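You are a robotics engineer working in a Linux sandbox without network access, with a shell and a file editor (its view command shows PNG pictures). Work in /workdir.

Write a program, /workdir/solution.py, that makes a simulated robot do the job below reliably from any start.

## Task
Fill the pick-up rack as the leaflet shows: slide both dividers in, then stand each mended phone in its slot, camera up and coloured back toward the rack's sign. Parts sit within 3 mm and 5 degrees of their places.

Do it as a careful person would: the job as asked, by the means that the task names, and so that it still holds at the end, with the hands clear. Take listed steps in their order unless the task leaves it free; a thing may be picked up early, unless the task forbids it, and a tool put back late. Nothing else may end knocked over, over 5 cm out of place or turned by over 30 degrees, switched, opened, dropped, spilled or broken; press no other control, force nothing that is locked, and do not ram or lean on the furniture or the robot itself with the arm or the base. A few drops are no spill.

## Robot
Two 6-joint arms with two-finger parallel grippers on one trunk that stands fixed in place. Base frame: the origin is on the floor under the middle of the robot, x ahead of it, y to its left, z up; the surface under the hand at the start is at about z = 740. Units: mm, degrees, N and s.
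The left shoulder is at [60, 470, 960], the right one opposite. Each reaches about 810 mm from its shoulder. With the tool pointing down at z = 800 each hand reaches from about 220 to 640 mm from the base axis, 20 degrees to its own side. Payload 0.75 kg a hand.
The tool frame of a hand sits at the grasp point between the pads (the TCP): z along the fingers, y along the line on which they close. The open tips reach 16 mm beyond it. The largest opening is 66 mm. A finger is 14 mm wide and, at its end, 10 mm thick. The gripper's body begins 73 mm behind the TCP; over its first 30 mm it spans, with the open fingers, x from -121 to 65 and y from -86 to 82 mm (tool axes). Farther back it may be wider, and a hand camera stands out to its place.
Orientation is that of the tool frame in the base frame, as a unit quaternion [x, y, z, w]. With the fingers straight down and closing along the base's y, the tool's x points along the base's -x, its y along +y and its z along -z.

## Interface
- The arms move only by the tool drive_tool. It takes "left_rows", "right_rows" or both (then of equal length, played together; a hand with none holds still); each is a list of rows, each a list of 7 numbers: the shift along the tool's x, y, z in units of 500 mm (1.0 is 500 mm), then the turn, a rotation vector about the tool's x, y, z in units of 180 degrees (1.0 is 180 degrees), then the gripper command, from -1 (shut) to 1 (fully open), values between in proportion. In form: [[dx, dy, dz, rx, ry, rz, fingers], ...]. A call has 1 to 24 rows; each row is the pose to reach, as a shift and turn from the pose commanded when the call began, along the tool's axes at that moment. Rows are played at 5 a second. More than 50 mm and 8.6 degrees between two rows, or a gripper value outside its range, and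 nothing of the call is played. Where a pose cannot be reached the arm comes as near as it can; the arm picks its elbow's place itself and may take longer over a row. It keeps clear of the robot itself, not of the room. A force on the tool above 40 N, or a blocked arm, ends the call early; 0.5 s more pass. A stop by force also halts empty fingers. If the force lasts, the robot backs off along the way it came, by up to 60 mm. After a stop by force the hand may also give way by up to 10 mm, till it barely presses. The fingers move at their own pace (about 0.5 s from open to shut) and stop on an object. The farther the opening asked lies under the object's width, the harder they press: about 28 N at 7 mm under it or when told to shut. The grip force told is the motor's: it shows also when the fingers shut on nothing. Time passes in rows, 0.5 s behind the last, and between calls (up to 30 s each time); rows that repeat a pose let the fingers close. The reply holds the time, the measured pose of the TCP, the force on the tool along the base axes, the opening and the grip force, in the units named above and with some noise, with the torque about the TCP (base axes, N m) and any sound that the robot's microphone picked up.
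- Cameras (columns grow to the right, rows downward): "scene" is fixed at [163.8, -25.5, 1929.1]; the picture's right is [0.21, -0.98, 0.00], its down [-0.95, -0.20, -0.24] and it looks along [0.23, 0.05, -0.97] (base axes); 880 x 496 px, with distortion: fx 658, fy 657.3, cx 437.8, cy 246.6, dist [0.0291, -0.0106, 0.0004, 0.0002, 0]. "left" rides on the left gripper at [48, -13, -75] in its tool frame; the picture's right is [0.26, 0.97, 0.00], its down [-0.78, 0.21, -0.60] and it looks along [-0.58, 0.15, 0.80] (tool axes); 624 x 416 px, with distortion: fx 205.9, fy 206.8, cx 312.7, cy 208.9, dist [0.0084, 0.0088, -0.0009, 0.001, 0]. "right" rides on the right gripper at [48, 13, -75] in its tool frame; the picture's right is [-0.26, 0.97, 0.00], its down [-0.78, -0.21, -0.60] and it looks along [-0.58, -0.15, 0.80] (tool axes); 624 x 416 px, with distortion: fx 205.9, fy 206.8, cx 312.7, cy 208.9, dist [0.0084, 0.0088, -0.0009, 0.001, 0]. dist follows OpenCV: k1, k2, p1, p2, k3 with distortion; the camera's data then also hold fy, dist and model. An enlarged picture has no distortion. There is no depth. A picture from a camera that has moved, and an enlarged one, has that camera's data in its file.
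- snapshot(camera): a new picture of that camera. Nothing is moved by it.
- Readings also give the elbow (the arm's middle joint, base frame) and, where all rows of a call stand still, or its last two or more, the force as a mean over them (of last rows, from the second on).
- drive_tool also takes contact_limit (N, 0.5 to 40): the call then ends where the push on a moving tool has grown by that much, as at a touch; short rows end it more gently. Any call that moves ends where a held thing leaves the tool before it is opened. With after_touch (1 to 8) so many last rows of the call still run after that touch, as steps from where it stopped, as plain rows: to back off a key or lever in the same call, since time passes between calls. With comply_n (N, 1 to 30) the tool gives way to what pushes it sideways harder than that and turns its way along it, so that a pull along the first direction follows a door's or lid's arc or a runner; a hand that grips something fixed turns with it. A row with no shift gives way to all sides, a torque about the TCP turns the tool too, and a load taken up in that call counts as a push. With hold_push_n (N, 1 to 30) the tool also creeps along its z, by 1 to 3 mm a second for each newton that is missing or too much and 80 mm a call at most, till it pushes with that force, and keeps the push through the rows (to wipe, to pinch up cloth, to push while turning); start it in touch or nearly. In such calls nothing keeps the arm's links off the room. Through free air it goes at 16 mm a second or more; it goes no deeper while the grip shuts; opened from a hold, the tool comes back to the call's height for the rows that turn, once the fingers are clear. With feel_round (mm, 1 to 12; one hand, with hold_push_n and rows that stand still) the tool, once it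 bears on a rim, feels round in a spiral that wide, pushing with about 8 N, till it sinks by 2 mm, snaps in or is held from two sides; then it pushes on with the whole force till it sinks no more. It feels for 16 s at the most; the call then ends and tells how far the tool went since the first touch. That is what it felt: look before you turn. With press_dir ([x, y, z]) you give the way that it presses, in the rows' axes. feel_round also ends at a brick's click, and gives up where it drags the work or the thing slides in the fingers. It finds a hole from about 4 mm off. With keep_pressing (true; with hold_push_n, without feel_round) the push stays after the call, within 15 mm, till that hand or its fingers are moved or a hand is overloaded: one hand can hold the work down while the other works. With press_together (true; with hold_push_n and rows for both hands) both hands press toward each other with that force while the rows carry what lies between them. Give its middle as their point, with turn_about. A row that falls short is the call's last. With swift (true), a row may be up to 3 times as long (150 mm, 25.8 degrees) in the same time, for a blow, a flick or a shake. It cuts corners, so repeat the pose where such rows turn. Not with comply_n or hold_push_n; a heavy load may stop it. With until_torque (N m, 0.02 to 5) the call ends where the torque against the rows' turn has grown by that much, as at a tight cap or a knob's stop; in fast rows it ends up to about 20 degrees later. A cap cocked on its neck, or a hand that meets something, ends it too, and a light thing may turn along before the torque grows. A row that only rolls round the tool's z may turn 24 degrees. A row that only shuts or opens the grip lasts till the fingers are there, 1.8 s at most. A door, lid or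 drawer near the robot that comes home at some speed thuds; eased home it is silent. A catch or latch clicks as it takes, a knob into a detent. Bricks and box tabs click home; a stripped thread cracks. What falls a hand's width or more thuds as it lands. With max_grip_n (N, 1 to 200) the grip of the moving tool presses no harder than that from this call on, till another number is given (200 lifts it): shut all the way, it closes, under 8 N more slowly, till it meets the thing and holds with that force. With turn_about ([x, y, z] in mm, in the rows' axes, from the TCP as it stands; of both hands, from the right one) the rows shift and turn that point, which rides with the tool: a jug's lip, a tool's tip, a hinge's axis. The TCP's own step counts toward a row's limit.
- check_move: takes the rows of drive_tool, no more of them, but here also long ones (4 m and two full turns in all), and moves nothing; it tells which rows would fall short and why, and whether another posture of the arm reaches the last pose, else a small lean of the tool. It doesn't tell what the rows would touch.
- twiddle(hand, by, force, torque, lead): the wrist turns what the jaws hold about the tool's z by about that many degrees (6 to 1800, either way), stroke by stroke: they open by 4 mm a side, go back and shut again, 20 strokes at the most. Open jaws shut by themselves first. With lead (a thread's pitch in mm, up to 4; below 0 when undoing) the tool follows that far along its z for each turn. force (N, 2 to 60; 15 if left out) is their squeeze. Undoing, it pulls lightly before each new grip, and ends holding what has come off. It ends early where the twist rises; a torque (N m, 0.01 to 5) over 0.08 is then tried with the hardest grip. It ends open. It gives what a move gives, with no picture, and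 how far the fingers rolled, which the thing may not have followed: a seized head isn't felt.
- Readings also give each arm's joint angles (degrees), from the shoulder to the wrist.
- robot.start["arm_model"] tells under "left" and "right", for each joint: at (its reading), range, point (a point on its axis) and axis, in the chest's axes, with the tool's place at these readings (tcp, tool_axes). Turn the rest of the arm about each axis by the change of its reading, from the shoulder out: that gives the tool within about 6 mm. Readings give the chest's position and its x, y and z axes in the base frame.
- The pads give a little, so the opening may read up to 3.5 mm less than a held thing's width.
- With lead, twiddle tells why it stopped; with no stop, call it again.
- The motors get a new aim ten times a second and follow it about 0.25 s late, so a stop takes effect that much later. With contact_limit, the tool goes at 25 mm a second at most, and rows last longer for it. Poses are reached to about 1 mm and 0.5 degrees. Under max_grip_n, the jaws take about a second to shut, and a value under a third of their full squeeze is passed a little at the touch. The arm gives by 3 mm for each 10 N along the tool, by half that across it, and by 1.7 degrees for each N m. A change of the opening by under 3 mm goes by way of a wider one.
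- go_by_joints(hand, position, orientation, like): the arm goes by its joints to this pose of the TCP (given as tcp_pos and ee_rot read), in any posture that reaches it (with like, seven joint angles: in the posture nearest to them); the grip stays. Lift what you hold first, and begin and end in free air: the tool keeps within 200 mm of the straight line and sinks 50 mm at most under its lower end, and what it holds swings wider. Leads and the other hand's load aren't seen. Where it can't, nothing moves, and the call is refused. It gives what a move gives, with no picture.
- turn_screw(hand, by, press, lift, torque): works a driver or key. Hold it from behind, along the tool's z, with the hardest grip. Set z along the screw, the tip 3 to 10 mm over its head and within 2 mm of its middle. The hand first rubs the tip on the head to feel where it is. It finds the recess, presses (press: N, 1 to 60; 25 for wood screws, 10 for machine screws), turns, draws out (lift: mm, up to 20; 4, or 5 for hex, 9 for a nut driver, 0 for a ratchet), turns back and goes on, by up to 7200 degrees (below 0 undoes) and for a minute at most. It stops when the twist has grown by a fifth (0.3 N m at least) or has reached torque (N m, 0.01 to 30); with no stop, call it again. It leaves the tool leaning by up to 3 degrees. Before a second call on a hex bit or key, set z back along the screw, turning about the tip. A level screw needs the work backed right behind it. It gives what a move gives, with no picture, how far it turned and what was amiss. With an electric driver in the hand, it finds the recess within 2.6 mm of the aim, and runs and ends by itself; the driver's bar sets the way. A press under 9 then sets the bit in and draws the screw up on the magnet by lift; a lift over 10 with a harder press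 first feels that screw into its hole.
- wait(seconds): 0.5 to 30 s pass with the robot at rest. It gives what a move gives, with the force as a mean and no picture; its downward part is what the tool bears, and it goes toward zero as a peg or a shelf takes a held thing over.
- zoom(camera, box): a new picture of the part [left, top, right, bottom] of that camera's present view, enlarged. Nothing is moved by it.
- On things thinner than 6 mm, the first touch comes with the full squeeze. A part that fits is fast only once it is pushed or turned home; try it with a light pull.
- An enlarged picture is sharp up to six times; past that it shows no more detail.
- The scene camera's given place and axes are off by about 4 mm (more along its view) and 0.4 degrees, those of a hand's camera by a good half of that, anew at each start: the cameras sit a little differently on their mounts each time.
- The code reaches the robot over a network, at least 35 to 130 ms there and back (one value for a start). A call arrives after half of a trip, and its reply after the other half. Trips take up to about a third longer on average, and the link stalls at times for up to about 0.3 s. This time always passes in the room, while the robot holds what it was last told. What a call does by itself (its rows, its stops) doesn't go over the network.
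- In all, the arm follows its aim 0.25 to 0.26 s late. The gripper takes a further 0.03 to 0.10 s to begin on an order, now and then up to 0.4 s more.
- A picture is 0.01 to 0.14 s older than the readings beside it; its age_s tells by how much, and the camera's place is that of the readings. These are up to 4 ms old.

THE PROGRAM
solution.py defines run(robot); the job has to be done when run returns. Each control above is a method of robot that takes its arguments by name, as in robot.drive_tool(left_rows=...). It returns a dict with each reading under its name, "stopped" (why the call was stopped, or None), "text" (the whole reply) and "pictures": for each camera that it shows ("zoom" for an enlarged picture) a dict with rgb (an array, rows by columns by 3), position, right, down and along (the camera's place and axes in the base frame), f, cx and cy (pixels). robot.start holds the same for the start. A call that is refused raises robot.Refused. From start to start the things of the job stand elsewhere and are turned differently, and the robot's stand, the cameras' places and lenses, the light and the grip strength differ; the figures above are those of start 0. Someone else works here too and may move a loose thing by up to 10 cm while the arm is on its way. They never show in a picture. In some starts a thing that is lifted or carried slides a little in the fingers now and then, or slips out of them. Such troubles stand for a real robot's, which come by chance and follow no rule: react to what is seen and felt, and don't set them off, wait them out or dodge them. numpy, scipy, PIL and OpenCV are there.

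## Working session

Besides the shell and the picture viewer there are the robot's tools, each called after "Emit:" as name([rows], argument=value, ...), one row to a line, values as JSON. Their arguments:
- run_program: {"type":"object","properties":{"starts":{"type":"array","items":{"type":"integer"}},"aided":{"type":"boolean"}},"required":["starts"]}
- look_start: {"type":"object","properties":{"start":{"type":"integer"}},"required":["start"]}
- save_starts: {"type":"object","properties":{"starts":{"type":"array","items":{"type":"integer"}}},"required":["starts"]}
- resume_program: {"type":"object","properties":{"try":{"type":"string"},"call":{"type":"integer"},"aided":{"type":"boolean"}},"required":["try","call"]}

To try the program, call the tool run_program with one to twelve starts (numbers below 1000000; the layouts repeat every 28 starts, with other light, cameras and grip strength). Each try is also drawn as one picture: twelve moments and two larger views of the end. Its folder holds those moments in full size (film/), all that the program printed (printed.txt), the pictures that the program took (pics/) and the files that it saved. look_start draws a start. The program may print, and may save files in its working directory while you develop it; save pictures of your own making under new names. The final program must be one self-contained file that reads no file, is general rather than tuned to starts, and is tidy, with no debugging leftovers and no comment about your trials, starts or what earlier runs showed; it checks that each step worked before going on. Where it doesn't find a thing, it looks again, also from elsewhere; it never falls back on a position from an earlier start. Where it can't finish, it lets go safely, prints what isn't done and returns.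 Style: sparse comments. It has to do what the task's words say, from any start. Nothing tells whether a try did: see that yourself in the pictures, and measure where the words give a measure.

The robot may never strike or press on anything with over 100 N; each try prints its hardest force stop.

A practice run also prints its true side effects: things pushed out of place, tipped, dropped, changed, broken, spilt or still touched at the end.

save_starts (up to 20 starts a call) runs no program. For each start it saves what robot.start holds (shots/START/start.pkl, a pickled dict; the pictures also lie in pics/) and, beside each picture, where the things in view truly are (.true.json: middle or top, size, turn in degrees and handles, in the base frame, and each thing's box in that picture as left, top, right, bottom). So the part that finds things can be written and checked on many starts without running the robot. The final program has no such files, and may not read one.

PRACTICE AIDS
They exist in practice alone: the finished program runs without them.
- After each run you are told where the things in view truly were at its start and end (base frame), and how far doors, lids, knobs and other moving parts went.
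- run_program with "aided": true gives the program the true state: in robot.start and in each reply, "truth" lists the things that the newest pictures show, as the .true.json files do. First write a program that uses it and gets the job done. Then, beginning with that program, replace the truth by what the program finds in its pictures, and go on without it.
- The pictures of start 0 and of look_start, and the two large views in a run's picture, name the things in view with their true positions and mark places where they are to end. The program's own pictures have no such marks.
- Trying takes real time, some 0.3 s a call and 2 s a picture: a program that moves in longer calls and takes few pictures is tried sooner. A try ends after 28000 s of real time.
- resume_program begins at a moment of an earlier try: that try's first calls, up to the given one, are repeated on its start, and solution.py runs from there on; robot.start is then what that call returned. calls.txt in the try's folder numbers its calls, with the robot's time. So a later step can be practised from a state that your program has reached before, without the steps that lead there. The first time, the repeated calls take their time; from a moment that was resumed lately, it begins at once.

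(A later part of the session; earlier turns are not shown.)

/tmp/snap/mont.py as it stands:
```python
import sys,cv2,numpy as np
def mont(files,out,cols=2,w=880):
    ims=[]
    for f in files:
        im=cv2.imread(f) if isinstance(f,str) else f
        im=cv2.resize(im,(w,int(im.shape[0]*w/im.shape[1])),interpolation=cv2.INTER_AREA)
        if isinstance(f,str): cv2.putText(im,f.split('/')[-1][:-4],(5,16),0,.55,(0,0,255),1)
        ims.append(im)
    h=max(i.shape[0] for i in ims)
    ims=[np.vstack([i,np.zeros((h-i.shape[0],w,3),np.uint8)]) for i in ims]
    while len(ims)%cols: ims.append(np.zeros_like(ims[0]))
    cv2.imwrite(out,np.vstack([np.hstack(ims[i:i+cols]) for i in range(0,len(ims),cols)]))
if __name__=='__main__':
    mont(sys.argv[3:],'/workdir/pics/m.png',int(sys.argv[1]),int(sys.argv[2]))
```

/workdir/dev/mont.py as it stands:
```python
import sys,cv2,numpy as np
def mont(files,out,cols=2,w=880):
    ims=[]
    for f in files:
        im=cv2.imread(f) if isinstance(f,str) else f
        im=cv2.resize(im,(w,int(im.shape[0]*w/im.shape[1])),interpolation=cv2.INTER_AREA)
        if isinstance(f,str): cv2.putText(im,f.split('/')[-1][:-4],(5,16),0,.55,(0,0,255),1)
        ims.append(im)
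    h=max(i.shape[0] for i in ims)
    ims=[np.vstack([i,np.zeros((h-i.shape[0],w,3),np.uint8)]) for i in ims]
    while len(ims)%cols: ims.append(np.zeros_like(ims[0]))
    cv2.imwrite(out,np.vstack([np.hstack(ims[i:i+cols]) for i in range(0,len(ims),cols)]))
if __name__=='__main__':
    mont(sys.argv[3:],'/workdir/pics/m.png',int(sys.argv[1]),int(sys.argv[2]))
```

```bash
cd /workdir/dev; sed -n 1090,1225p ../runs/032_start23/dbg.txt | grep -v -E 'f[0-9]+ c[0-9]+ scene .* (phone|divider)' | cut -c1-190; sed -n 672,690p ../runs/032_start23/dbg.txt | cut -c1-190
```

```text
 > draw_rack_near 681 t 942.1
 > pick 681 t 942.1 purple phone
    go c682-684 right at [486.9 -30.7 810.2] q [ 57.  51.  71. -59.  49. 100.] off [ 0.3 -0.6  0.9  0.2 -0.4 -0.2] w 65.6
  f541 c685 right purple phone q 0.88 n 120 col 0.6 plain 0.99 end 3.72 d [ 0.3  1.2  0.8 -0.   1.3  0. ] err [ 2.8  1.  -1.2] yaw -0.1 (tilt 1/0)
    line c686 right off [-1.9 -1.   0.5  0.2 -0.1 -0.2] F [-12.6 -16.3   6.7] w 65.6
  f542 c687 right purple phone q 0.87 n 117 col 0.9 plain 0.99 end 3.83 d [-0.1 -0.   0.1  0.1 -0.  -0.1] err [ 2.8  1.1 -1.1] yaw -0.2 (tilt 1/0)
    line c688 right off [-0.6 -0.2  0.1 -0.  -0.1 -0. ] F [-12.4 -16.9   7.5] w 65.6
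    line c689 right off [-1.2  0.4  1.  -0.  -0.2  0.1] F [-15.1 -17.8   7.5] w 65.6
    line c690 right off [ 0.3  0.5 -0.1  0.  -0.1  0. ] F [-15.7 -19.2   7.9] w 65.6
    grip c691 right 0 w 58.5 23.0
  HOLD right wide  tip [ -0.  -24.9  -3.1] dir [-0.   7.3 -6.8] q [ 52.  62.  59. -58.  45.  96.]
    line c692 right off [ 2.   0.9  1.5  0.   0.4 -0.1] F [ 15.2  19.9 -11.3] w 58.5
  f543 c693 right purple phone q 0.80 n 107 col 0.5 d [ 0.4 -1.1  0.3 -0.2 -2.5 -0.2] err [ 2.8  2.2 -1. ] yaw -0.4 (tilt 2/1)
  f544 c693 right purple phone q 0.80 n 107 col 0.5 d [ 0.4 -1.4  0.4 -0.2 -2.5 -0.2] err [ 2.5  2.3 -0.9] yaw -0.4 (tilt 2/1)
 > hand_over 693 t 958.7 right
  STOPPED 694 stopped in row 11 (right hand): the held thing left the tool; the commanded pose is now the measured one
Trying again: the purple phone has left the right hand.
 > recover 695 t 963.1
    go c695-697 right at [ 289.8 -699.8 1030. ] q [-46.  -6. 102.   1.  84.  -2.] off [ 0.4  0.6 -0.8  0.1 -0.2 -0. ] w 0.1
  f545 c699 scene rack q 0.85 n 700 d [-0.1 -0.2  2.  -0.2  0.1 -0. ] err [1.1 2.4 2.5] yaw -0.2 (tilt 0/0)
 > pick 702 t 969.5 purple phone
    go c703-705 right at [458.6 -65.1 816.7] q [  50.   36.   93.  -47.   24. -113.] off [ 3.9 -0.3  0.2  0.1  0.3 -0.2] w 65.8
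  f550 c706 right purple phone q 0.89 n 149 col 0.1 plain 0.99 end 2.59 d [-0.3  0.2 -0.1  2.3 -0.4  0.7] err [ 2.7  2.7 -2.1] yaw -0.0 (tilt 0/0)
    line c707 right off [-1.1  0.   0.2 -0.2 -0.1 -0.1] F [-10.8 -10.2   7.9] w 65.8
  f551 c708 right purple phone q 0.90 n 124 col 0.1 plain 0.99 end 1.44 d [-0.3 -0.2  0.  -0.3 -0.1  0.1] err [ 2.4  2.8 -2.1] yaw 0.1 (tilt 0/0)
    line c709 right off [-0.9  0.2  0.1 -0.1  0.1 -0. ] F [-10.2 -10.6   7.1] w 65.8
    line c710 right off [-1.9 -0.   0.4 -0.2 -0.1  0. ] F [-11.4 -12.    7.1] w 65.8
    grip c711 right 0 w 58.5 23.1
  HOLD right wide  tip [ -0.  -49.9  -1.9] dir [ 0.   6.4 -7.7] q [  49.   47.   86.  -58.   21. -104.]
    line c712 right off [-3.8 -0.2  3.6  0.  -0.3 -0.1] F [ 12.3  13.7 -12.4] w 58.5
  f552 c713 right purple phone q 0.87 n 107 col 0.1 d [ 0.3 -0.1  1.4  0.5 -0.4 -0.4] err [ 2.3  3.1 -2.2] yaw -0.2 (tilt 1/0)
  f553 c713 right purple phone q 0.88 n 107 col 0.1 d [ 0.3 -0.1  1.6  0.5 -0.6 -0.4] err [ 2.2  3.  -2. ] yaw -0.2 (tilt 1/0)
 > hand_over 713 t 989.6 right
    go c713-714 right at [423.6  -0.  914.5] q [  57.   31.   83.  -28.   35. -110.] off [-3.   3.   4.2 -0.5 -0.5  0.3] w 58.5
  f554 c715 right purple phone q 0.88 n 107 col 0.2 d [ 0.2 -0.1  1.1  0.5 -0.4 -0.5] err [ 1.6  2.8 -2.1] yaw -0.2 (tilt 16/18)
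  f555 c715 right purple phone q 0.89 n 108 col 0.2 d [ 0.3 -0.2  1.5  0.4 -0.5 -0.4] err [ 1.7  2.7 -1.8] yaw -0.1 (tilt 16/18)
    go c715-717 left at [468.5  93.1 920.8] q [ -25.   32.  103. -107.   55. -139.] off [-0.6 -2.7 -1.5  0.  -0.5 -0.6] w 31.9
  f556 c718 left purple phone q 0.86 n 102 col 0.5 d [-3.3  3.2  6.2  0.3 -0.1 -0.5] err [4.  2.9 0.5] yaw -0.6 (tilt 16/18)
    line c719 left off [ 0.3  1.2 -0.4 -0.3  0.  -0.1] F [-12.    8.4   3.5] w 31.9
  f557 c720 left purple phone q 0.88 n 98 col 0.5 d [-0.8 -0.5  1.  -0.  -0.3 -0. ] err [3.5 3.4 0.7] yaw -0.7 (tilt 16/18)
    line c721 left off [-0.6  2.1 -0.  -0.1  0.1 -0.1] F [-11.1   8.5   3.9] w 31.9
    line c722 left off [-0.2  0.6  1.  -0.2 -0.2 -0.2] F [-12.5   9.6   5. ] w 31.9
    line c723 left off [ 0.5  1.   0.6 -0.3 -0.  -0. ] F [-13.1   9.2   4.5] w 31.9
    grip c724 left 0 w 8.4 23.0
  HOLD left flat  tip [0.6 0.5 0. ] dir [10. -0.  0.] q [ -32.   39.   90. -109.   49. -143.]
    grip c725 right 66.0 w 66.2 0.1
    line c726 right off [ 0.6 -2.3 -0.7  0.4  0.1  0.5] F [10.6 14.9 -2.3] w 66.2
  f558 c727 left purple phone q 0.85 n 61 col 0.9 d [-0.5  0.1 -0.  -0.1 -0.1  1.1] err [4.9 3.9 0. ] yaw 0.5 (tilt 16/17)
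  f559 c727 left purple phone q 0.87 n 59 col 1.0 d [-2.3 -0.9 -0.4 -0.5 -0.1  2.7] err [3.7 5.4 0.2] yaw 2.1 (tilt 16/17)
 > hand_over 727 t 1009.0 left
    go c727-729 right at [ 289.8 -699.8 1030. ] q [-46.  -6. 102.   2.  84.  -3.] off [ 0.9  1.  -1.4 -0.5 -0.2  0.1] w 66.2
    go c729-731 left at [475.5  51.9 903.2] q [-34.  34.  83. -59.  43. -58.] off [-0.6 -0.2  0.4 -0.1  0.6 -0.4] w 8.4
  f560 c732 left purple phone q 0.93 n 61 col 0.3 d [-0.5  0.1 -0.   0.1 -0.1  0.9] err [ 2.6  3.  -0.7] yaw 1.3 (tilt 65/114)
  f561 c732 left purple phone q 0.93 n 58 col 0.3 d [-2.1 -0.5 -0.4 -0.2 -0.1  2.3] err [3.1 4.5 0.2] yaw 0.1 (tilt 65/114)
    go c732-733 right at [440.6 -40.7 978.3] q [40. 22. 87. 39. 40. 16.] off [ 1.5 -1.6  0.   0.1  0.2  0.5] w 66.2
  f562 c734 right purple phone q 0.90 n 52 col 0.4 d [-1.3  2.3 -0.6  0.1  0.1 -0.4] err [ 1.9  3.3 -1.2] yaw 0.7 (tilt 65/115)
    line c735 right off [ 1.5  0.1 -0.6 -0.1  0.3 -0.1] F [-13.1 -12.4  -0.4] w 66.2
  f563 c736 right purple phone q 0.89 n 52 col 0.4 d [-1.   0.6  0.1 -0.3 -0.5  0. ] err [ 0.4  3.7 -0.2] yaw 0.1 (tilt 66/115)
    line c737 right off [-1.4 -0.7  0.6  0.1 -0.2 -0.2] F [-14.6 -12.9  -1. ] w 66.2
    line c738 right off [ 0.8  0.8 -0.5  0.1  0.2  0.1] F [-13.2 -14.2   0.3] w 66.2
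    line c739 right off [ 1.   0.6  0.5  0.1  0.1 -0.2] F [-13.9 -14.1   1.2] w 66.2
    grip c740 right 0 w 58.8 23.5
  HOLD right wide final tip [-0.  37.4  4.2] dir [ 0.  -9.4  3.4] q [43. 33. 78. 40. 36. 16.]
    grip c741 left 32.0 w 32.0 0.0
    line c742 left off [-0.3 -2.7 -3.4  0.2  0.4  0. ] F [15.9 -9.7 -3.7] w 32.0
  f564 c743 right purple phone q 0.82 n 98 col 0.2 d [ 1.1 -0.  -2.3  0.1  0.4  1.4] err [ 1.6  2.9 -2.2] yaw 0.0 (tilt 65/115)
  f565 c743 right purple phone q 0.82 n 98 col 0.2 d [ 1.  -0.1 -2.2  0.1  0.3  1.3] err [ 1.6  3.  -2.2] yaw -0.0 (tilt 65/115)
 > insert 743 t 1037.7 purple phone
    go c743-744 left at [ 289.8  699.8 1030. ] q [ 46.  -6. 102.  -3.  83.   2.] off [-2.   1.8  2.2 -0.5  0.3 -0.1] w 32.0
    go c744-746 right at [ 627.7 -177.9  945.2] q [  30.   58.   21.   -9.   85. -155.] off [0.7 0.6 2.  0.2 0.  0.3] w 58.8
  f566 c747 right purple phone q 0.80 n 99 col 0.1 d [ 1.2  0.6 -1.9  0.4  0.7  1.3] err [ 1.   2.8 -1.3] yaw -0.1 (tilt 90/90)
  f567 c747 right purple phone q 0.81 n 99 col 0.1 d [ 1.2  0.9 -1.9  0.4  0.7  1.3] err [ 1.1  2.7 -1. ] yaw -0.1 (tilt 90/90)
  f568 c748 right rack q 0.78 n 425 d [-0.  -1.6  1.3 -0.2 -0.1 -0.1] err [2.5 2.4 1.8] yaw -0.2 (tilt 0/0)
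 > hand_over 748 t 1051.1 right
  STOPPED 749 stopped in row 3 (right hand): the force on the tool passed its limit at 40 N (the readings are from after the stop); the commanded pose is now the measured one
  STOPPED 751 stopped in row 3 (right hand): the force on the tool passed its limit at 40 N (the readings are from after the stop); the commanded pose is now the measured one
  STOPPED 753 stopped in row 3 (right hand): the force on the tool passed its limit at 40 N (the readings are from after the stop); the commanded pose is now the measured one
  STOPPED 755 stopped in row 2 (right hand): the force on the tool passed its limit at 40 N (the readings are from after the stop); the commanded pose is now the measured one
  STOPPED 757 stopped in row 3 (right hand): the force on the tool passed its limit at 40 N (the readings are from after the stop); the commanded pose is now the measured one
Trying again: the right arm was stopped on its way.
 > recover 758 t 1063.4
  STOPPED 759 stopped in row 8 (right hand): the force on the tool passed its limit at 40 N (the readings are from after the stop); the commanded pose is now the measured one
    go c758-761 right at [312.4  10.  972.8] q [  62.   35.   55.    0.   85. -152.] off [-0.2 -0.3  0.1  0.1  0.  -0.1] w 58.9
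  f569 c763 scene rack q 0.86 n 683 d [-0.   1.4  2.2 -0.1  0.1  0.1] err [1.  2.5 2.7] yaw -0.2 (tilt 0/0)
 > hand_over 765 t 1069.8 right
    go c765-767 right at [439.2  99.2 942.2] q [ 44.  48.  62.  78.  45. -99.] off [ 2.9  0.8  1.7 -0.3  0.3  0. ] w 58.4
  f573 c768 right purple phone q 0.74 n 94 col 0.5 d [-0.3 -1.7 -2.6  1.5  0.8  1.6] err [-0.5 -0.6 -1.9] yaw -1.5 (tilt 3/178)
  f574 c768 right purple phone q 0.77 n 97 col 0.5 d [ 0.6 -6.3 -3.5  0.9  0.4  0.8] err [ 0.1  4.1 -1.2] yaw -0.7 (tilt 3/178)
    go c768-769 left at [436.4 260.7 931.7] q [ -1.  33. 114. -96.  91.  62.] off [ 0.   2.5 -0.4  0.6  0.6 -1.1] w 32.0
  f575 c770 left purple phone q 0.89 n 62 col 0.4 d [ 5.   0.2 -3.6 -0.9 -0.3 -1.7] err [ 3.3 -0.6  0.9] yaw 0.2 (tilt 3/178)
    line c771 left off [-0.6  1.5 -0.7  0.5  0.1 -0.6] F [ 11.8   1.1 -10.1] w 32.0
  f576 c772 left purple phone q 0.88 n 63 col 0.5 d [-0.4 -1.4 -0.5 -0.1 -0.1  0.2] err [2.8 0.8 1.3] yaw -0.0 (tilt 3/178)
    line c773 left off [-1.9 -0.9 -0.6  0.3 -0.1  0.2] F [-2.3  1.1 -9.5] w 32.0
    line c774 left off [-1.9 -1.  -1.   0.1  0.1 -0.2] F [-2.9  2.9 -9.4] w 32.0
    line c775 left off [-0.9 -1.7 -1.4  0.4 -0.   0.1] F [-10.    4.3   5.7] w 32.0
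    grip c776 left 0 w 8.2 22.7
  HOLD left flat  tip [  0.9 -23.4   0. ] dir [ 0. 10. -0.] q [ -11.   33.  113. -107.   84.   62.]
    grip c777 right 66.0 w 66.2 0.1
    line c778 right off [-1.3 -1.5  0.1  0.2 -0.1 -0.4] F [17.1 15.8 -5.1] w 66.2
  f577 c779 left purple phone q 0.84 n 59 col 1.1 d [ 1.3 -1.5 -0.1 -0.5  0.   0.2] err [4.  1.3 0.6] yaw 0.7 (tilt 4/177)
  f578 c779 left purple phone q 0.86 n 56 col 1.2 d [ 0.5 -5.1 -1.  -0.3  0.4  0.1] err [3.1 4.9 1.3] yaw 0.8 (tilt 4/177)
 > hand_over 779 t 1091.3 left
    go c779-781 right at [ 289.8 -699.8 1030. ] q [-46.  -6. 102.   1.  84.  -3.] off [-0.9 -0.3 -2.9  0.2 -0.5 -0.3] w 66.2
    go c781-782 left at [460.8 169.5 926. ] q [-13.  35. 102. -98.  78.  50.] off [-0.9 -0.9 -0.4  0.2 -0.1 -0.3] w 8.2
  f579 c783 left purple phone q 0.84 n 60 col 0.9 d [ 1.3 -1.4 -0.  -0.6 -0.   0.3] err [3.7 0.9 0.1] yaw -0.1 (tilt 5/174)
  f580 c783 left purple phone q 0.84 n 56 col 0.9 d [ 0.5 -4.9 -0.7 -0.3  0.   0. ] err [3.1 4.4 1.1] yaw 0.1 (tilt 5/174)
    go c783-785 right at [450.1  12.6 942.1] q [  36.   37.   87.  102.   49. -126.] off [-0.3 -0.7 -0.4  0.1 -0.   0. ] w 66.2
  f581 c786 right purple phone q 0.91 n 53 col 0.3 d [-2.4 -0.6  1.6  0.6 -0.3  0.1] err [ 0.4  2.8 -0.4] yaw -0.2 (tilt 6/174)
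    line c787 right off [-0.3  1.1  0.7  0.1 -0.1  0.4] F [-12.3 -11.8   4.8] w 66.2
  f582 c788 right purple phone q 0.90 n 52 col 0.3 d [-0.4 -0.1  0.2  0.6 -0.1 -0. ] err [-0.   3.  -0.6] yaw -0.1 (tilt 6/174)
    line c789 right off [-0.8  1.3 -0.9  0.1  0.1  0.2] F [-13.9 -14.4   4.6] w 66.2
    line c790 right off [-0.8  0.4 -1.2  0.1 -0.   0. ] F [-14.  -14.5   4.3] w 66.2
    line c791 right off [ 0.2  0.1 -0.7  0.2  0.   0.1] F [-15.3 -15.4   3.7] w 66.2
    grip c792 right 0 w 58.4 23.2
  HOLD right wide final tip [-0.  38.2  3. ] dir [ 0.  -9.4  3.4] q [  42.   48.   72.  104.   44. -122.]
    grip c793 left 32.0 w 32.2 0.0
    line c794 left off [-0.9 -0.4 -1.8  0.5 -0.2 -0.2] F [13.4 -1.9 -8.5] w 32.2
  f583 c795 right purple phone q 0.78 n 97 col 0.5 d [ 0.9  0.3 -0.   0.1  0.5  1.2] err [ 0.4  3.6 -1. ] yaw -0.4 (tilt 6/174)
  f584 c795 right purple phone q 0.78 n 97 col 0.5 d [0.6 0.3 0.  0.1 0.3 0.8] err [ 0.1  3.7 -1.1] yaw -0.0 (tilt 6/174)
 > insert 795 t 1116.0 purple phone
    go c795-796 left at [ 289.8  699.8 1030. ] q [ 46.  -6. 103.  -3.  82.   3.] off [-3.2  1.   4.1 -0.1 -0.4  0.4] w 32.2
    go c796-798 right at [ 624.4 -178.   945.8] q [  30.   55.   26.   -9.   83. -155.] off [ 0.2  0.2  0.5  0.1  0.1 -0.1] w 58.4
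  f585 c799 right purple phone q 0.82 n 96 col 0.0 d [0.6 0.4 0.1 0.1 0.3 0.6] err [1.9 3.5 0.5] yaw -0.3 (tilt 90/90)
  f586 c799 right purple phone q 0.81 n 96 col 0.0 d [0.6 0.6 0.2 0.1 0.3 0.6] err [2.  3.5 0.7] yaw -0.3 (tilt 90/90)
  f587 c800 right rack q 0.78 n 432 d [ 0.4 -2.   1.3 -0.2 -0.2  0. ] err [2.9 2.8 1.8] yaw -0.1 (tilt 0/0)
  STOPPED 801 stopped in row 2 (right hand): the force on the tool passed its limit at 40 N (the readings are from after the stop); the commanded pose is now the measured one
    line c803 right off [ 1.2 -0.3 -1.8  0.   0.   0.1] F [32.3 18.4  2.7] w 58.4 foot [ 0.4 -0.5 66.4]
    line c804 right off [-4.3  0.8  7.  -0.5 -0.9 -0.2] F [25.4 14.5  2.9] w 58.4 foot [-1.9  3.4 40.1]
    line c805 right off [-3.9  0.5  5.9 -0.4 -0.8 -0.3] F [25.1 15.1  1.6] w 58.4 foot [-1.4  3.3 33.4]
    line c806 right off [-3.1  1.9  8.3 -0.5 -0.5 -0.5] F [15.   8.3 15.3] w 58.4 foot [-3.3  1.1 -2.9]
 > seat 806 t 1134.9 purple phone
    grip c492 left 66.0 w 65.8 0.1
    line c493 left off [-0.2 -0.6 -0.8  0.2 -0.3  0. ] F [18.8 -9.8 -3.6] w 65.8
  f350 c494 right black phone q 0.84 n 82 col 0.4 d [ 0.1 -0.  -0.7  0.3  0.   0.1] err [ 1.5  2.1 -1.2] yaw -0.8 (tilt 56/56)
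  f351 c494 right black phone q 0.84 n 82 col 0.4 d [ 0.2 -0.1 -0.7  0.3  0.   0. ] err [ 1.5  2.2 -1.3] yaw -0.9 (tilt 56/56)
 > insert 494 t 664.7 black phone
    go c494-495 left at [ 289.8  699.8 1030. ] q [ 46.  -6. 102.  -4.  83.   3.] off [ 0.2  0.  -0.8 -0.  -0.2  0.2] w 65.8
    go c495-496 right at [ 591.9 -194.1  973. ] q [ 17.  50.  33.  30.  89. -76.] off [ 0.3 -1.5  0.8 -0.  -0.1  0.2] w 8.0
  f352 c497 right black phone q 0.84 n 81 col 2.0 d [ 0.5  0.1 -0.9  0.3  0.   0.2] err [ 0.5  3.7 -0.5] yaw -0.3 (tilt 90/90)
  f353 c497 right black phone q 0.84 n 82 col 1.9 d [ 0.7  0.  -0.8  0.3  0.  -0.1] err [ 0.5  3.9 -0.7] yaw -0.3 (tilt 90/90)
  f354 c498 right rack q 0.89 n 154 d [-0.2  0.5 -0.3 -0.   0.  -0.1] err [1.9 1.5 0.2] yaw -0.2 (tilt 0/0)
  STOPPED 499 stopped in row 2 (right hand): the force on the tool passed its limit at 40 N (the readings are from after the stop); the commanded pose is now the measured one
    line c501 right off [ 1.2  0.5  2.6 -0.3 -0.1  0.2] F [18.7  5.3 -3. ] w 8.0 foot [ 0.4  1.3 61.4]
    line c502 right off [ 0.2  0.8 -0.3 -0.2  0.  -0.6] F [33.2 10.3  2.1] w 8.0 foot [-0.4  0.7 48.4]
    line c503 right off [ 1.7  1.   1.4 -0.3  0.2 -0.3] F [34.1 11.1  2. ] w 8.0 foot [-1.2  1.3 38.1]
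    line c504 right off [-0.4  0.8 -0.2 -0.3 -0.1 -0.4] F [7.7 2.1 5.6] w 8.0 foot [0.4 1.1 6.4]
 > seat 504 t 680.2 black phone
  f355 c505 right black phone q 0.78 n 53 col 3.0 d [ 0.4  0.2 -0.8  0.3 -0.1  0.2] err [ 0.7  3.  -1.4] yaw 0.2 (tilt 90/90)
  f356 c505 right black phone q 0.77 n 54 col 2.8 d [ 1.   0.1 -0.7  0.2 -0.   0.5] err [ 0.7  3.6 -1.4] yaw 0.3 (tilt 90/90)
  f357 c506 right rack q 0.82 n 186 d [-0.1  0.5 -0.2 -0.1  0.1  0.1] err [1.4 1.5 0.3] yaw -0.1 (tilt 0/0)
```

```bash
cd /workdir/dev; grep -n -E '^ > (fetch|drag|draw|put_back|search|recover|straighten)|^[A-Z]|STOPPED|MOVED' ../runs/032_start24/dbg.txt | cut -c1-180; sed -n 705,750p ../runs/032_start24/dbg.txt | cut -c1-190
```

```text
63: > draw_rack_near 66 t 81.8
72:  MOVED c74 pick-up rack [480.0, -302.0, 788.0] -92.0 -> [493.0, -303.0, 788.0] -70.0 tilt 0
76: > recover 76 t 107.5
92: > fetch 91 t 113.5 green phone
94: > drag 92 t 113.5 green phone
99:  MOVED c98 green mended phone [627.0, -126.0, 750.0] 25.0 -> [567.0, -101.0, 763.0] 29.0 tilt 13
100:  MOVED c99 green mended phone [567.0, -101.0, 763.0] 29.0 -> [568.0, -102.0, 755.0] 29.0 tilt 0
102: > search 99 t 146.8 green phone
118:  MOVED c113 divider stand [320.0, -112.0, 752.0] -101.0 -> [318.0, -117.0, 752.0] -101.0 tilt 0
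163:  MOVED c144 divider stand [318.0, -117.0, 752.0] -101.0 -> [316.0, -120.0, 752.0] -102.0 tilt 0
164:Trying again: the right divider has left the right hand.
165: > recover 144 t 205.1
166:  STOPPED 145 stopped in row 1 (right hand): the held thing left the tool; the commanded pose is now the measured one
167:Trying again: the right arm was stopped on its way.
168: > recover 146 t 206.8
226: > draw_rack_near 190 t 252.2
242:  STOPPED 204 stopped in row 8 (left hand): the held thing left the tool; the commanded pose is now the measured one
243:Trying again: the white phone has left the left hand.
244: > recover 205 t 277.4
481: > draw_rack_near 361 t 504.2
718:Trying again: the pink phone is not where it was.
719: > recover 505 t 726.4
733:Trying again: the pink phone is not where it was.
734: > recover 516 t 745.6
827: > draw_rack_near 563 t 814.4
1235:The rack is filled.
    line c498 left off [ 0.1  0.6 -0.1  0.   0.1  0.2] F [ 5.  -2.7  5.1] w 66.1
    grip c499 left 0 w 58.2 23.3
  HOLD left wide  tip [-0.  -1.4 -8.5] dir [-0.  -1.7 -9.9] q [-33.  28. 114. -11.  46. 149.]
    line c500 left off [ 1.4 -0.2  0.7 -0.   0.2  0.1] F [ -3.    2.7 -10.8] w 58.2
  f328 c501 left pink phone q 0.90 n 105 col 1.1 d [ 0.  -0.5 -0.1 -0.3 -0.1  0.1] err [-2.1  3.8 -0.9] yaw 0.9 (tilt 1/0)
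  f329 c501 left pink phone q 0.90 n 105 col 1.1 d [ 0.  -0.5 -0.1 -0.3 -0.1  0.1] err [-2.1  3.8 -1. ] yaw 0.9 (tilt 1/0)
 > hand_over 501 t 716.5 left
    go c501-502 left at [410.7  44.1 930. ] q [-62.  24.  96.  57.  38. 135.] off [-2.1  1.7  0.6 -0.1 -0.2  0.4] w 58.2
  f330 c503 left pink phone q 0.89 n 106 col 0.3 d [ 0.1 -1.6 -0.2  0.2 -0.4  0.4] err [ 1.7  5.5 -0.8] yaw 1.3 (tilt 56/56)
  f331 c503 left pink phone q 0.89 n 105 col 0.3 d [ 0.1 -1.7 -0.3  0.3 -0.3  0.4] err [ 1.8  5.5 -0.9] yaw 1.3 (tilt 56/56)
    go c503-504 right at [ 428.8  -54.8 1000.7] q [ 34.  26.  79.  51.  61. 141.] off [-1.6  1.8  1.1 -0.3 -0.5 -0.8] w 32.2
  f332 c505 right pink phone q 0.38 n 68 col 2.8 d [ 7.4 -2.4 -7.5 -0.3 -0.3 -0.4] err [ 2.3 -0.3 -8.4] yaw 0.7 (tilt 55/56)
  f333 c505 right pink phone q 0.44 n 68 col 2.6 d [ 10.7 -12.   -7.   -0.3   1.1  -0.9] err [ -1.4   5.3 -16.1] yaw 1.6 (tilt 56/56)
Trying again: the pink phone is not where it was.
 > recover 505 t 726.4
    go c505-506 right at [ 289.8 -699.8 1030. ] q [-45.  -6. 103.  -1.  83.   1.] off [ 1.2 -0.2  1.8  0.6  0.3  0.4] w 32.2
    go c506-507 left at [363.  143.4 993.8] q [-48.  18.  78.   0.  84. 134.] off [-0.4  0.8 -0.3  0.   0.3 -0.1] w 58.2
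  f334 c509 scene rack q 0.72 n 1084 d [ 0.1  0.2  2.   0.2 -0.1 -0. ] err [-0.9  2.7  2.5] yaw 0.2 (tilt 0/0)
  f335 c510 scene red phone q 0.90 n 151 col 0.5 plain 1.00 end 3.90 d [-0.1 -0.3 -0.3  1.5 -1.   0.4] err [-1.8  2.3 -2.3] yaw 1.3 (tilt 3/0)
  f336 c511 scene yellow phone q 0.85 n 202 col 1.6 plain 1.00 end 3.05 d [ 0.5 -1.3 -2.3  0.  -0.  -0. ] err [-1.1  4.1 -3.5] yaw 0.1 (tilt 9/9)
  f337 c512 scene purple phone q 0.90 n 195 col 1.3 plain 1.00 end 1.84 d [0.  0.  0.2 1.2 1.  0. ] err [0.3 0.9 0.2] yaw 0.3 (tilt 2/0)
 > hand_over 512 t 735.0 left
    go c512-513 left at [401.8   5.5 938.7] q [-66.  29.  87.  59.  45. 127.] off [-1.  -0.7  0.5  0.2 -0.2 -0.2] w 58.2
  f339 c514 left pink phone q 0.89 n 113 col 0.3 d [-0.2 -1.6 -0.5  0.2 -0.9  0.1] err [2.3 5.8 0.3] yaw -0.1 (tilt 60/60)
  f340 c514 left pink phone q 0.89 n 111 col 0.3 d [-0.1 -1.6 -0.5  0.2 -0.6  0.2] err [2.4 5.7 0.2] yaw 0.1 (tilt 60/60)
    go c514-515 right at [ 427.3  -85.7 1018.6] q [ 31.  23.  77.  46.  69. 140.] off [ 0.1  1.  -1.9 -0.1 -0.2 -0.6] w 32.2
  f341 c516 right pink phone q 0.40 n 58 col 0.8 d [-1.4 -3.1 -4.7 -1.1  0.8  0.2] err [ 7.4  6.4 -1.6] yaw 1.8 (tilt 59/60)
  f342 c516 right pink phone q 0.42 n 62 col 1.5 d [ 6.3 -0.9 -5.5 -0.8  0.8  2. ] err [ 4.  -0.3 -4.4] yaw 3.0 (tilt 59/60)
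Trying again: the pink phone is not where it was.
 > recover 516 t 745.6
    go c516-517 right at [ 289.8 -699.8 1030. ] q [-45.  -6. 103.  -1.  82.   1.] off [-0.1 -0.9  1.8 -0.  -0.   0.5] w 32.2
    go c517-518 left at [363.  143.4 993.8] q [-48.  18.  78.  -0.  84. 128.] off [-0.6 -0.2  0.3 -0.1 -0.1  0.1] w 58.2
  f343 c520 scene rack q 0.72 n 1079 d [-0.   0.1  2.2  0.2 -0.1  0. ] err [-0.9  2.7  2.7] yaw 0.2 (tilt 0/0)
  f344 c521 scene red phone q 0.88 n 193 col 0.5 plain 1.00 end 3.95 d [ 0.1  0.3 -0.5 -1.7  1.6 -0.4] err [-2.2  2.4 -2.5] yaw 1.0 (tilt 2/0)
  f345 c522 scene yellow phone q 0.86 n 202 col 1.6 plain 1.00 end 3.05 d [ 0.5 -1.2 -2.3 -0.  -0.   0. ] err [-1.1  4.1 -3.5] yaw 0.1 (tilt 9/9)
  f346 c523 scene purple phone q 0.90 n 195 col 1.3 plain 1.00 end 1.84 d [ 0.  -0.   0.1  1.3  1.  -0. ] err [0.3 0.9 0.1] yaw 0.3 (tilt 2/0)
 > hand_over 523 t 753.8 left
    go c523-524 left at [406.9  23.5 936.2] q [-64.  26.  93.  62.  39. 129.] off [-0.6  0.5  1.5 -0.1 -0.2  0.5] w 58.2
  f348 c525 left pink phone q 0.90 n 107 col 0.3 d [-0.  -0.5 -0.1 -0.1 -0.1  0.5] err [2.1 4.3 0.7] yaw 1.2 (tilt 60/60)
  f349 c525 left pink phone q 0.90 n 107 col 0.3 d [-0.  -0.5 -0.1 -0.1 -0.1  0.5] err [2.1 4.3 0.7] yaw 1.2 (tilt 60/60)
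    go c525-526 right at [ 423.8  -74.1 1013.1] q [ 33.  21.  82.  48.  62. 140.] off [-0.  -2.3  0.7  0.3 -0.2 -0.5] w 32.2
  f350 c527 right pink phone q 0.86 n 61 col 3.0 d [ 6.6 -2.6 -0.6  1.  -0.1 -2.1] err [-0.7  2.2 -2.9] yaw -0.4 (tilt 60/60)
    line c528 right off [ 3.9 -1.5 -2.4  0.1  0.2 -1. ] F [2.3 0.4 6. ] w 32.2
  f351 c529 right pink phone q 0.83 n 60 col 3.3 d [ 0.2 -0.5 -0.7 -0.2  0.1 -0.2] err [-0.4  2.2 -3.7] yaw -0.5 (tilt 60/60)
    line c530 right off [ 1.3 -2.   0.5 -0.1  0.1 -0.4] F [ 2.  -1.1  5.7] w 32.2
    line c531 right off [-0.7 -1.6 -0.4  0.4  0.3 -0.2] F [-11.2 -10.3   1. ] w 32.2
```

```bash
cd /workdir/runs/032_start24; python3 ../../dev/mont.py 2 800 f332_c505.jpg f341_c516.jpg f342_c516.jpg f350_c527.jpg; cat ../../dev/p4_vision.py | sed -n 1,220p
```

```text
# ---------------------------------------------------------------- fitting solids to pictures

DRAWS, SCATTER = np.random.default_rng(0).normal(size=(2500, 6)), np.random.default_rng(0).random((1500, 2))


def tone(rgb):
    """Two colour differences and the brightness, all logarithmic."""
    r, g, b = np.moveaxis(np.log(np.asarray(rgb, np.float32) + 12), -1, 0)
    return np.stack([(r - g) * 0.707, (r + g - 2 * b) * 0.408, (r + g + b) / 3], -1)


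def unlike(tones, reference, shade=0.45):
    """How far tones lie from a reference tone. On strong colours hue counts most and shade least."""
    strength = np.hypot(*reference[:2])
    light = (tones[..., 2] - reference[2]) / (0.35 + 0.9 * strength)
    light = np.maximum(light, -shade * light)
    if strength < 0.13:
        return np.sqrt((((tones - reference)[..., :2] / 0.1) ** 2).sum(-1) + light ** 2)
    a, b = reference[:2] / strength
    along = np.maximum(tones[..., 0] * a + tones[..., 1] * b, 0)
    hue = (tones[..., 1] * a - tones[..., 0] * b) / (0.045 + 0.16 * along)
    return np.sqrt(hue ** 2 + (np.log((along + 0.06) / (strength + 0.06)) / 0.5) ** 2 + light ** 2)


class View:
    """A picture without distortion. Poses called M are in the camera's frame."""

    def __init__(self, picture, gain=np.float32(1)):
        self.f, self.c = picture["f"], np.array([picture["cx"], picture["cy"]])
        U, _, V = np.linalg.svd(np.c_[picture["right"], picture["down"], picture["along"]])
        self.told = self.T = pose(U @ V, picture["position"])
        self.white = 255 * gain.min()
        self.image = np.minimum(picture["rgb"].astype(np.float32) * gain, self.white)
        self.size = np.array(self.image.shape[1::-1])
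        self.blockers, self.camera, self.q = [], None, None

    def tone_of(self, colour, exposure=1):
        """How a colour shows in this picture, whose brightest values are cut off."""
        return tone(np.minimum(np.multiply(COLOURS[colour], exposure), self.white))

    def project(self, points):
        return self.pixels(apply(inv(self.T), points))

    def pixels(self, P):
        return self.c + self.f * P[..., :2] / np.maximum(P[..., 2:], 1e-3)

    def rays(self, u):
        return np.concatenate([(u - self.c) / self.f, np.ones(u.shape[:-1] + (1,))], -1)

    def inside(self, u, margin):
        return ((u >= margin) & (u <= self.size - 1 - margin)).all(-1)

    def sample(self, u, image=None):
        u = u.astype(np.float32)
        return cv2.remap(self.image if image is None else image, u[..., 0], u[..., 1], cv2.INTER_LINEAR,
                         borderMode=cv2.BORDER_REPLICATE)

    def hidden(self, P):
        out = np.zeros(P.shape[:-1], bool)
        for solid, M in self.blockers:
            out |= hit(solid, M, P)[0] < 1
        return out

    def edge_points(self, solid, M, spacing):
        """Visible points on edges: on the solid, in the picture, their normals there, and which are outline."""
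        E = solid.edges
        facing = ((E[:, 2:4] * (inv(M)[:3, 3] - E[:, :1])).sum(-1) > 0) & ~mirrors(solid, M, E[:, 2:4])
        rim = facing.sum(1) == 1
        shown = rim | (facing.all(1) & ((E[:, 2] * E[:, 3]).sum(1) < 0.8))
        inner = np.where(rim[:, None], -np.where(facing[:, :1], E[:, 3], E[:, 2]), unit(E[:, 4] - E[:, 0]))[shown]
        E, rim = E[shown], rim[shown]
        length = np.linalg.norm(self.pixels(apply(M, E[:, 0])) - self.pixels(apply(M, E[:, 1])), axis=1)
        ends = np.r_[0, np.cumsum(np.clip(length / spacing, 1e-3, 80))]
        at = np.arange(0.5, ends[-1])
        i = np.searchsorted(ends, at) - 1
        X = E[i, 0] + ((at - ends[i]) / np.diff(ends)[i])[:, None] * (E[i, 1] - E[i, 0])
        P = apply(M, X)
        u = self.pixels(P)
        keep = (P[:, 2] > 20) & self.inside(u, 4) & ~self.hidden(P)
        if len(solid.pieces) > 1:
            keep &= hit(solid, M, P)[0] > 1 - 0.6 / np.linalg.norm(P, axis=1)
        along = unit(self.pixels(apply(M, X + 0.1 * unit(E[i, 1] - E[i, 0]))) - u)
        n = np.c_[-along[:, 1], along[:, 0]]
        inward = self.pixels(apply(M, X + 0.1 * inner[i])) - u
        n[(n * inward).sum(1) > 0] *= -1
        return X[keep], u[keep], n[keep], rim[i][keep]

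    def profiles(self, u, n, offsets, blur):
        image = cv2.GaussianBlur(self.image, (0, 0), blur)
        line = u[:, None] + offsets[..., None] * n[:, None]
        side = np.c_[n[:, 1], -n[:, 0]][:, None]
        return sum(self.sample(line + k * side, image) for k in (-2, 0, 2)) / 3

    def slopes(self, M, X, n):
        """Pixels that edge points move along their normals, for each mm and degree of the solid."""
        P = apply(M, X)
        z = P[:, 2:]
        g = self.f * np.c_[n / z, -(n * P[:, :2]).sum(1, keepdims=True) / z ** 2] @ M[:3, :3]
        return np.c_[g, np.radians(np.cross(X, g))]

    def colour_of(self, solid, M):
        """Taken from the faces that are seen most squarely, since gloss pales the others."""
        corners = np.clip(self.pixels(apply(M, solid.points)), 0, self.size - 1)
        u = corners.min(0) + np.ptp(corners, axis=0) * SCATTER
        depth, square, _ = facing(solid, M, self.rays(u))
        u, depth, square = u[square > 0], depth[square > 0], square[square > 0]
        shown = ~self.hidden(self.rays(u) * depth[:, None])
        if shown.sum() < 5:
            return np.zeros(3)
        return np.median(self.sample(u[None, shown & (square >= min(0.5, np.sort(square[shown])[-5] * 0.8))])[0], 0)


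def mirrors(solid, M, normals):
    """A phone's screen seen nearly edge on shows only its surroundings."""
    return (normals[..., 2] < -0.99) & (solid is PHONE and aspect(M) > -0.3)


def aspect(M):
    """1 where a phone turns its back to the camera, -1 where it turns its screen."""
    return unit(inv(M)[:3, 3])[2]


def hit(solid, M, rays):
    back = inv(M)
    depth, face = solid.cast(back[:3, 3], rays.reshape(-1, 3) @ back[:3, :3].T)
    return depth.reshape(rays.shape[:-1]), face.reshape(rays.shape[:-1])


def facing(solid, M, rays):
    """Where rays meet a solid, the cosine of their slant (0 on a phone's screen, -1 for a miss) and the normals."""
    depth, face = hit(solid, M, rays)
    normal = solid.planes[face, :3] @ M[:3, :3].T
    square = -(normal * unit(rays)).sum(-1) * ((solid.planes[face, 2] > -0.99) | (solid is not PHONE))
    return depth, np.where(face < 0, -1, square), normal


class Edges:
    """Points on a solid's edges, with a score for each offset at which the edge might truly lie."""

    def __init__(self, view, X, u, n, rim, scores, step):
        self.view, self.X, self.u, self.n, self.rim, self.scores = view, X, u, n, rim, scores
        self.step, self.reach = step * np.ones((len(X), 1)), scores.shape[1] // 2

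    def search(self, M, root):
        """The best pose out of many drawn from the spread root."""
        J = self.view.slopes(M, self.X, self.n) @ root / self.step
        rows = np.arange(len(J))
        centre, spread = np.zeros(6), np.eye(6) * 1.2
        for _ in range(6):
            blur = np.clip(0.15 * np.sqrt(((J @ spread) ** 2).sum(1).mean()), 0.7, 3)
            scores = np.pad(gaussian_filter1d(self.scores.clip(0) ** 2, blur, axis=1) * blur, ((0, 0), (1, 1)))
            trial = centre + DRAWS @ spread.T
            at = np.clip(np.rint(trial @ J.T).astype(int) + self.reach + 1, 0, scores.shape[1] - 1)
            best = trial[np.argsort(0.001 * (trial ** 2).sum(1) - scores[rows, at].mean(1))[:40]]
            centre, spread = best[:10].mean(0), np.linalg.cholesky(np.cov(best.T) * 1.5 + 1e-4 * np.eye(6))
        return M @ twist(root @ best[0])

    def settle(self, M, guess, root, wide):
        """Least squares on the pose and on how much blur swells the outline."""
        a, b, c = self.scores[:, :-2], self.scores[:, 1:-1], self.scores[:, 2:]
        weight = np.where((b > a) & (b >= c) & (b > 0.25), b, 0) ** 3
        place = np.arange(1 - self.reach, self.reach) + np.clip((a - c) / np.minimum(a - 2 * b + c, -1e-6), -1, 1) / 2
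        prior, swell = block_diag(inv(root @ root.T), 2.0), 0.0
        for sigma in np.geomspace(wide, 0.8, 8):
            now = ((self.view.pixels(apply(M, self.X)) - self.u) * self.n).sum(1) + swell * self.rim
            error = place * self.step - now[:, None]
            w = weight * np.exp(-0.5 * (error / (sigma * self.step)) ** 2)
            total = w.sum(1)
            self.found = total / (total + 0.05)
            J = np.c_[self.view.slopes(M, self.X, self.n), self.rim]
            trust = self.found / (2 * self.step[:, 0]) ** 2
            H = J.T @ (J * trust[:, None])
            pull = J.T @ (trust * (w * error).sum(1) / (total + 1e-9)) - prior @ np.r_[untwist(inv(guess) @ M), swell]
            step = np.linalg.solve(H + prior, pull)
            M, swell = M @ twist(step[:6]), swell + step[6]
        self.information = H[:6, :6] - np.outer(H[6, :6], H[6, :6]) / (H + prior)[6, 6]
        return M

    def result(self, M):
        weights = 1 / self.step[:, 0]
        return Fit(M, np.average(self.found, weights=weights), self.information, weights.sum())


def outline_edges(view, solid, M, colour, step, reach):
    X, u, n, rim = view.edge_points(solid, M, 6)
    if rim.sum() < 12:
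        return None
    beside = view.rays(u[:, None] + np.array([-2.5, 2.5])[:, None] * step * n[:, None])
    _, square, normal = facing(solid, M, beside)
    keep = rim | (square >= 0).all(1) if len(solid.pieces) == 1 else rim & (square[:, 1] < 0)
    if keep.sum() < 12:
        return None
    X, u, n, rim, square = X[keep], u[keep], n[keep], rim[keep], np.where(rim, square[:, 0], square.min(1))[keep]
    more_lit = np.diff(normal[keep] @ view.T[2, :3])
    steps = np.maximum(step, 0.4 * view.f / apply(M, X)[:, 2:])
    real = view.profiles(u, n, np.arange(-reach - 3, reach + 4) * steps, 0.6 * step)
    far = unlike(tone(real), tone(colour))
    within, beyond = (far[:, :-6] + far[:, 1:-5]) / 2, (far[:, 5:-1] + far[:, 6:]) / 2
    against_light = np.clip(-2 * more_lit * np.sign((real[:, 4:-2] - real[:, 2:-4]).sum(2)), 0, 1)
    fitting = np.where(rim[:, None],
                       0.7 + 0.7 * (beyond - within) / (beyond + within + 0.3) - 0.15 * np.clip(within - 1.5, 0, 3),
                       0.9 - 0.25 * np.clip(np.maximum(within, beyond) - 1.5, 0, 3))
    if solid is PHONE:
        fitting += (0.8 - fitting) * np.clip(2.25 - 5 * abs(square[:, None]), 0, 1)
    fitting -= 0.35 * against_light * ~rim[:, None]
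    change = np.linalg.norm(real[:, 4:-2] - real[:, 2:-4], axis=2)
    level = real[:, 3:-3].mean(2).min(1, keepdims=True) * 0.05 + 4
    peak = change / maximum_filter1d(change + 1e-3, 5, axis=1)
    scores = peak * change / (change + level) * gaussian_filter1d(fitting.clip(0.2, 1), 1.0, axis=1)
    return Edges(view, X, u, n, rim, scores, steps)


def face_shades(solid):
    normal, offset = solid.planes[:, :3], -solid.planes[:, 3]
    outer = ((abs(normal[:, 0]) > 0.99) & (offset > 128)) | ((abs(normal[:, 1]) > 0.99) & (offset > 57))
    _, first, kind = np.unique(np.c_[np.round(normal * 2.4) + 0.0, outer], axis=0, return_index=True,
                               return_inverse=True)
    up = normal[first, 2]
```

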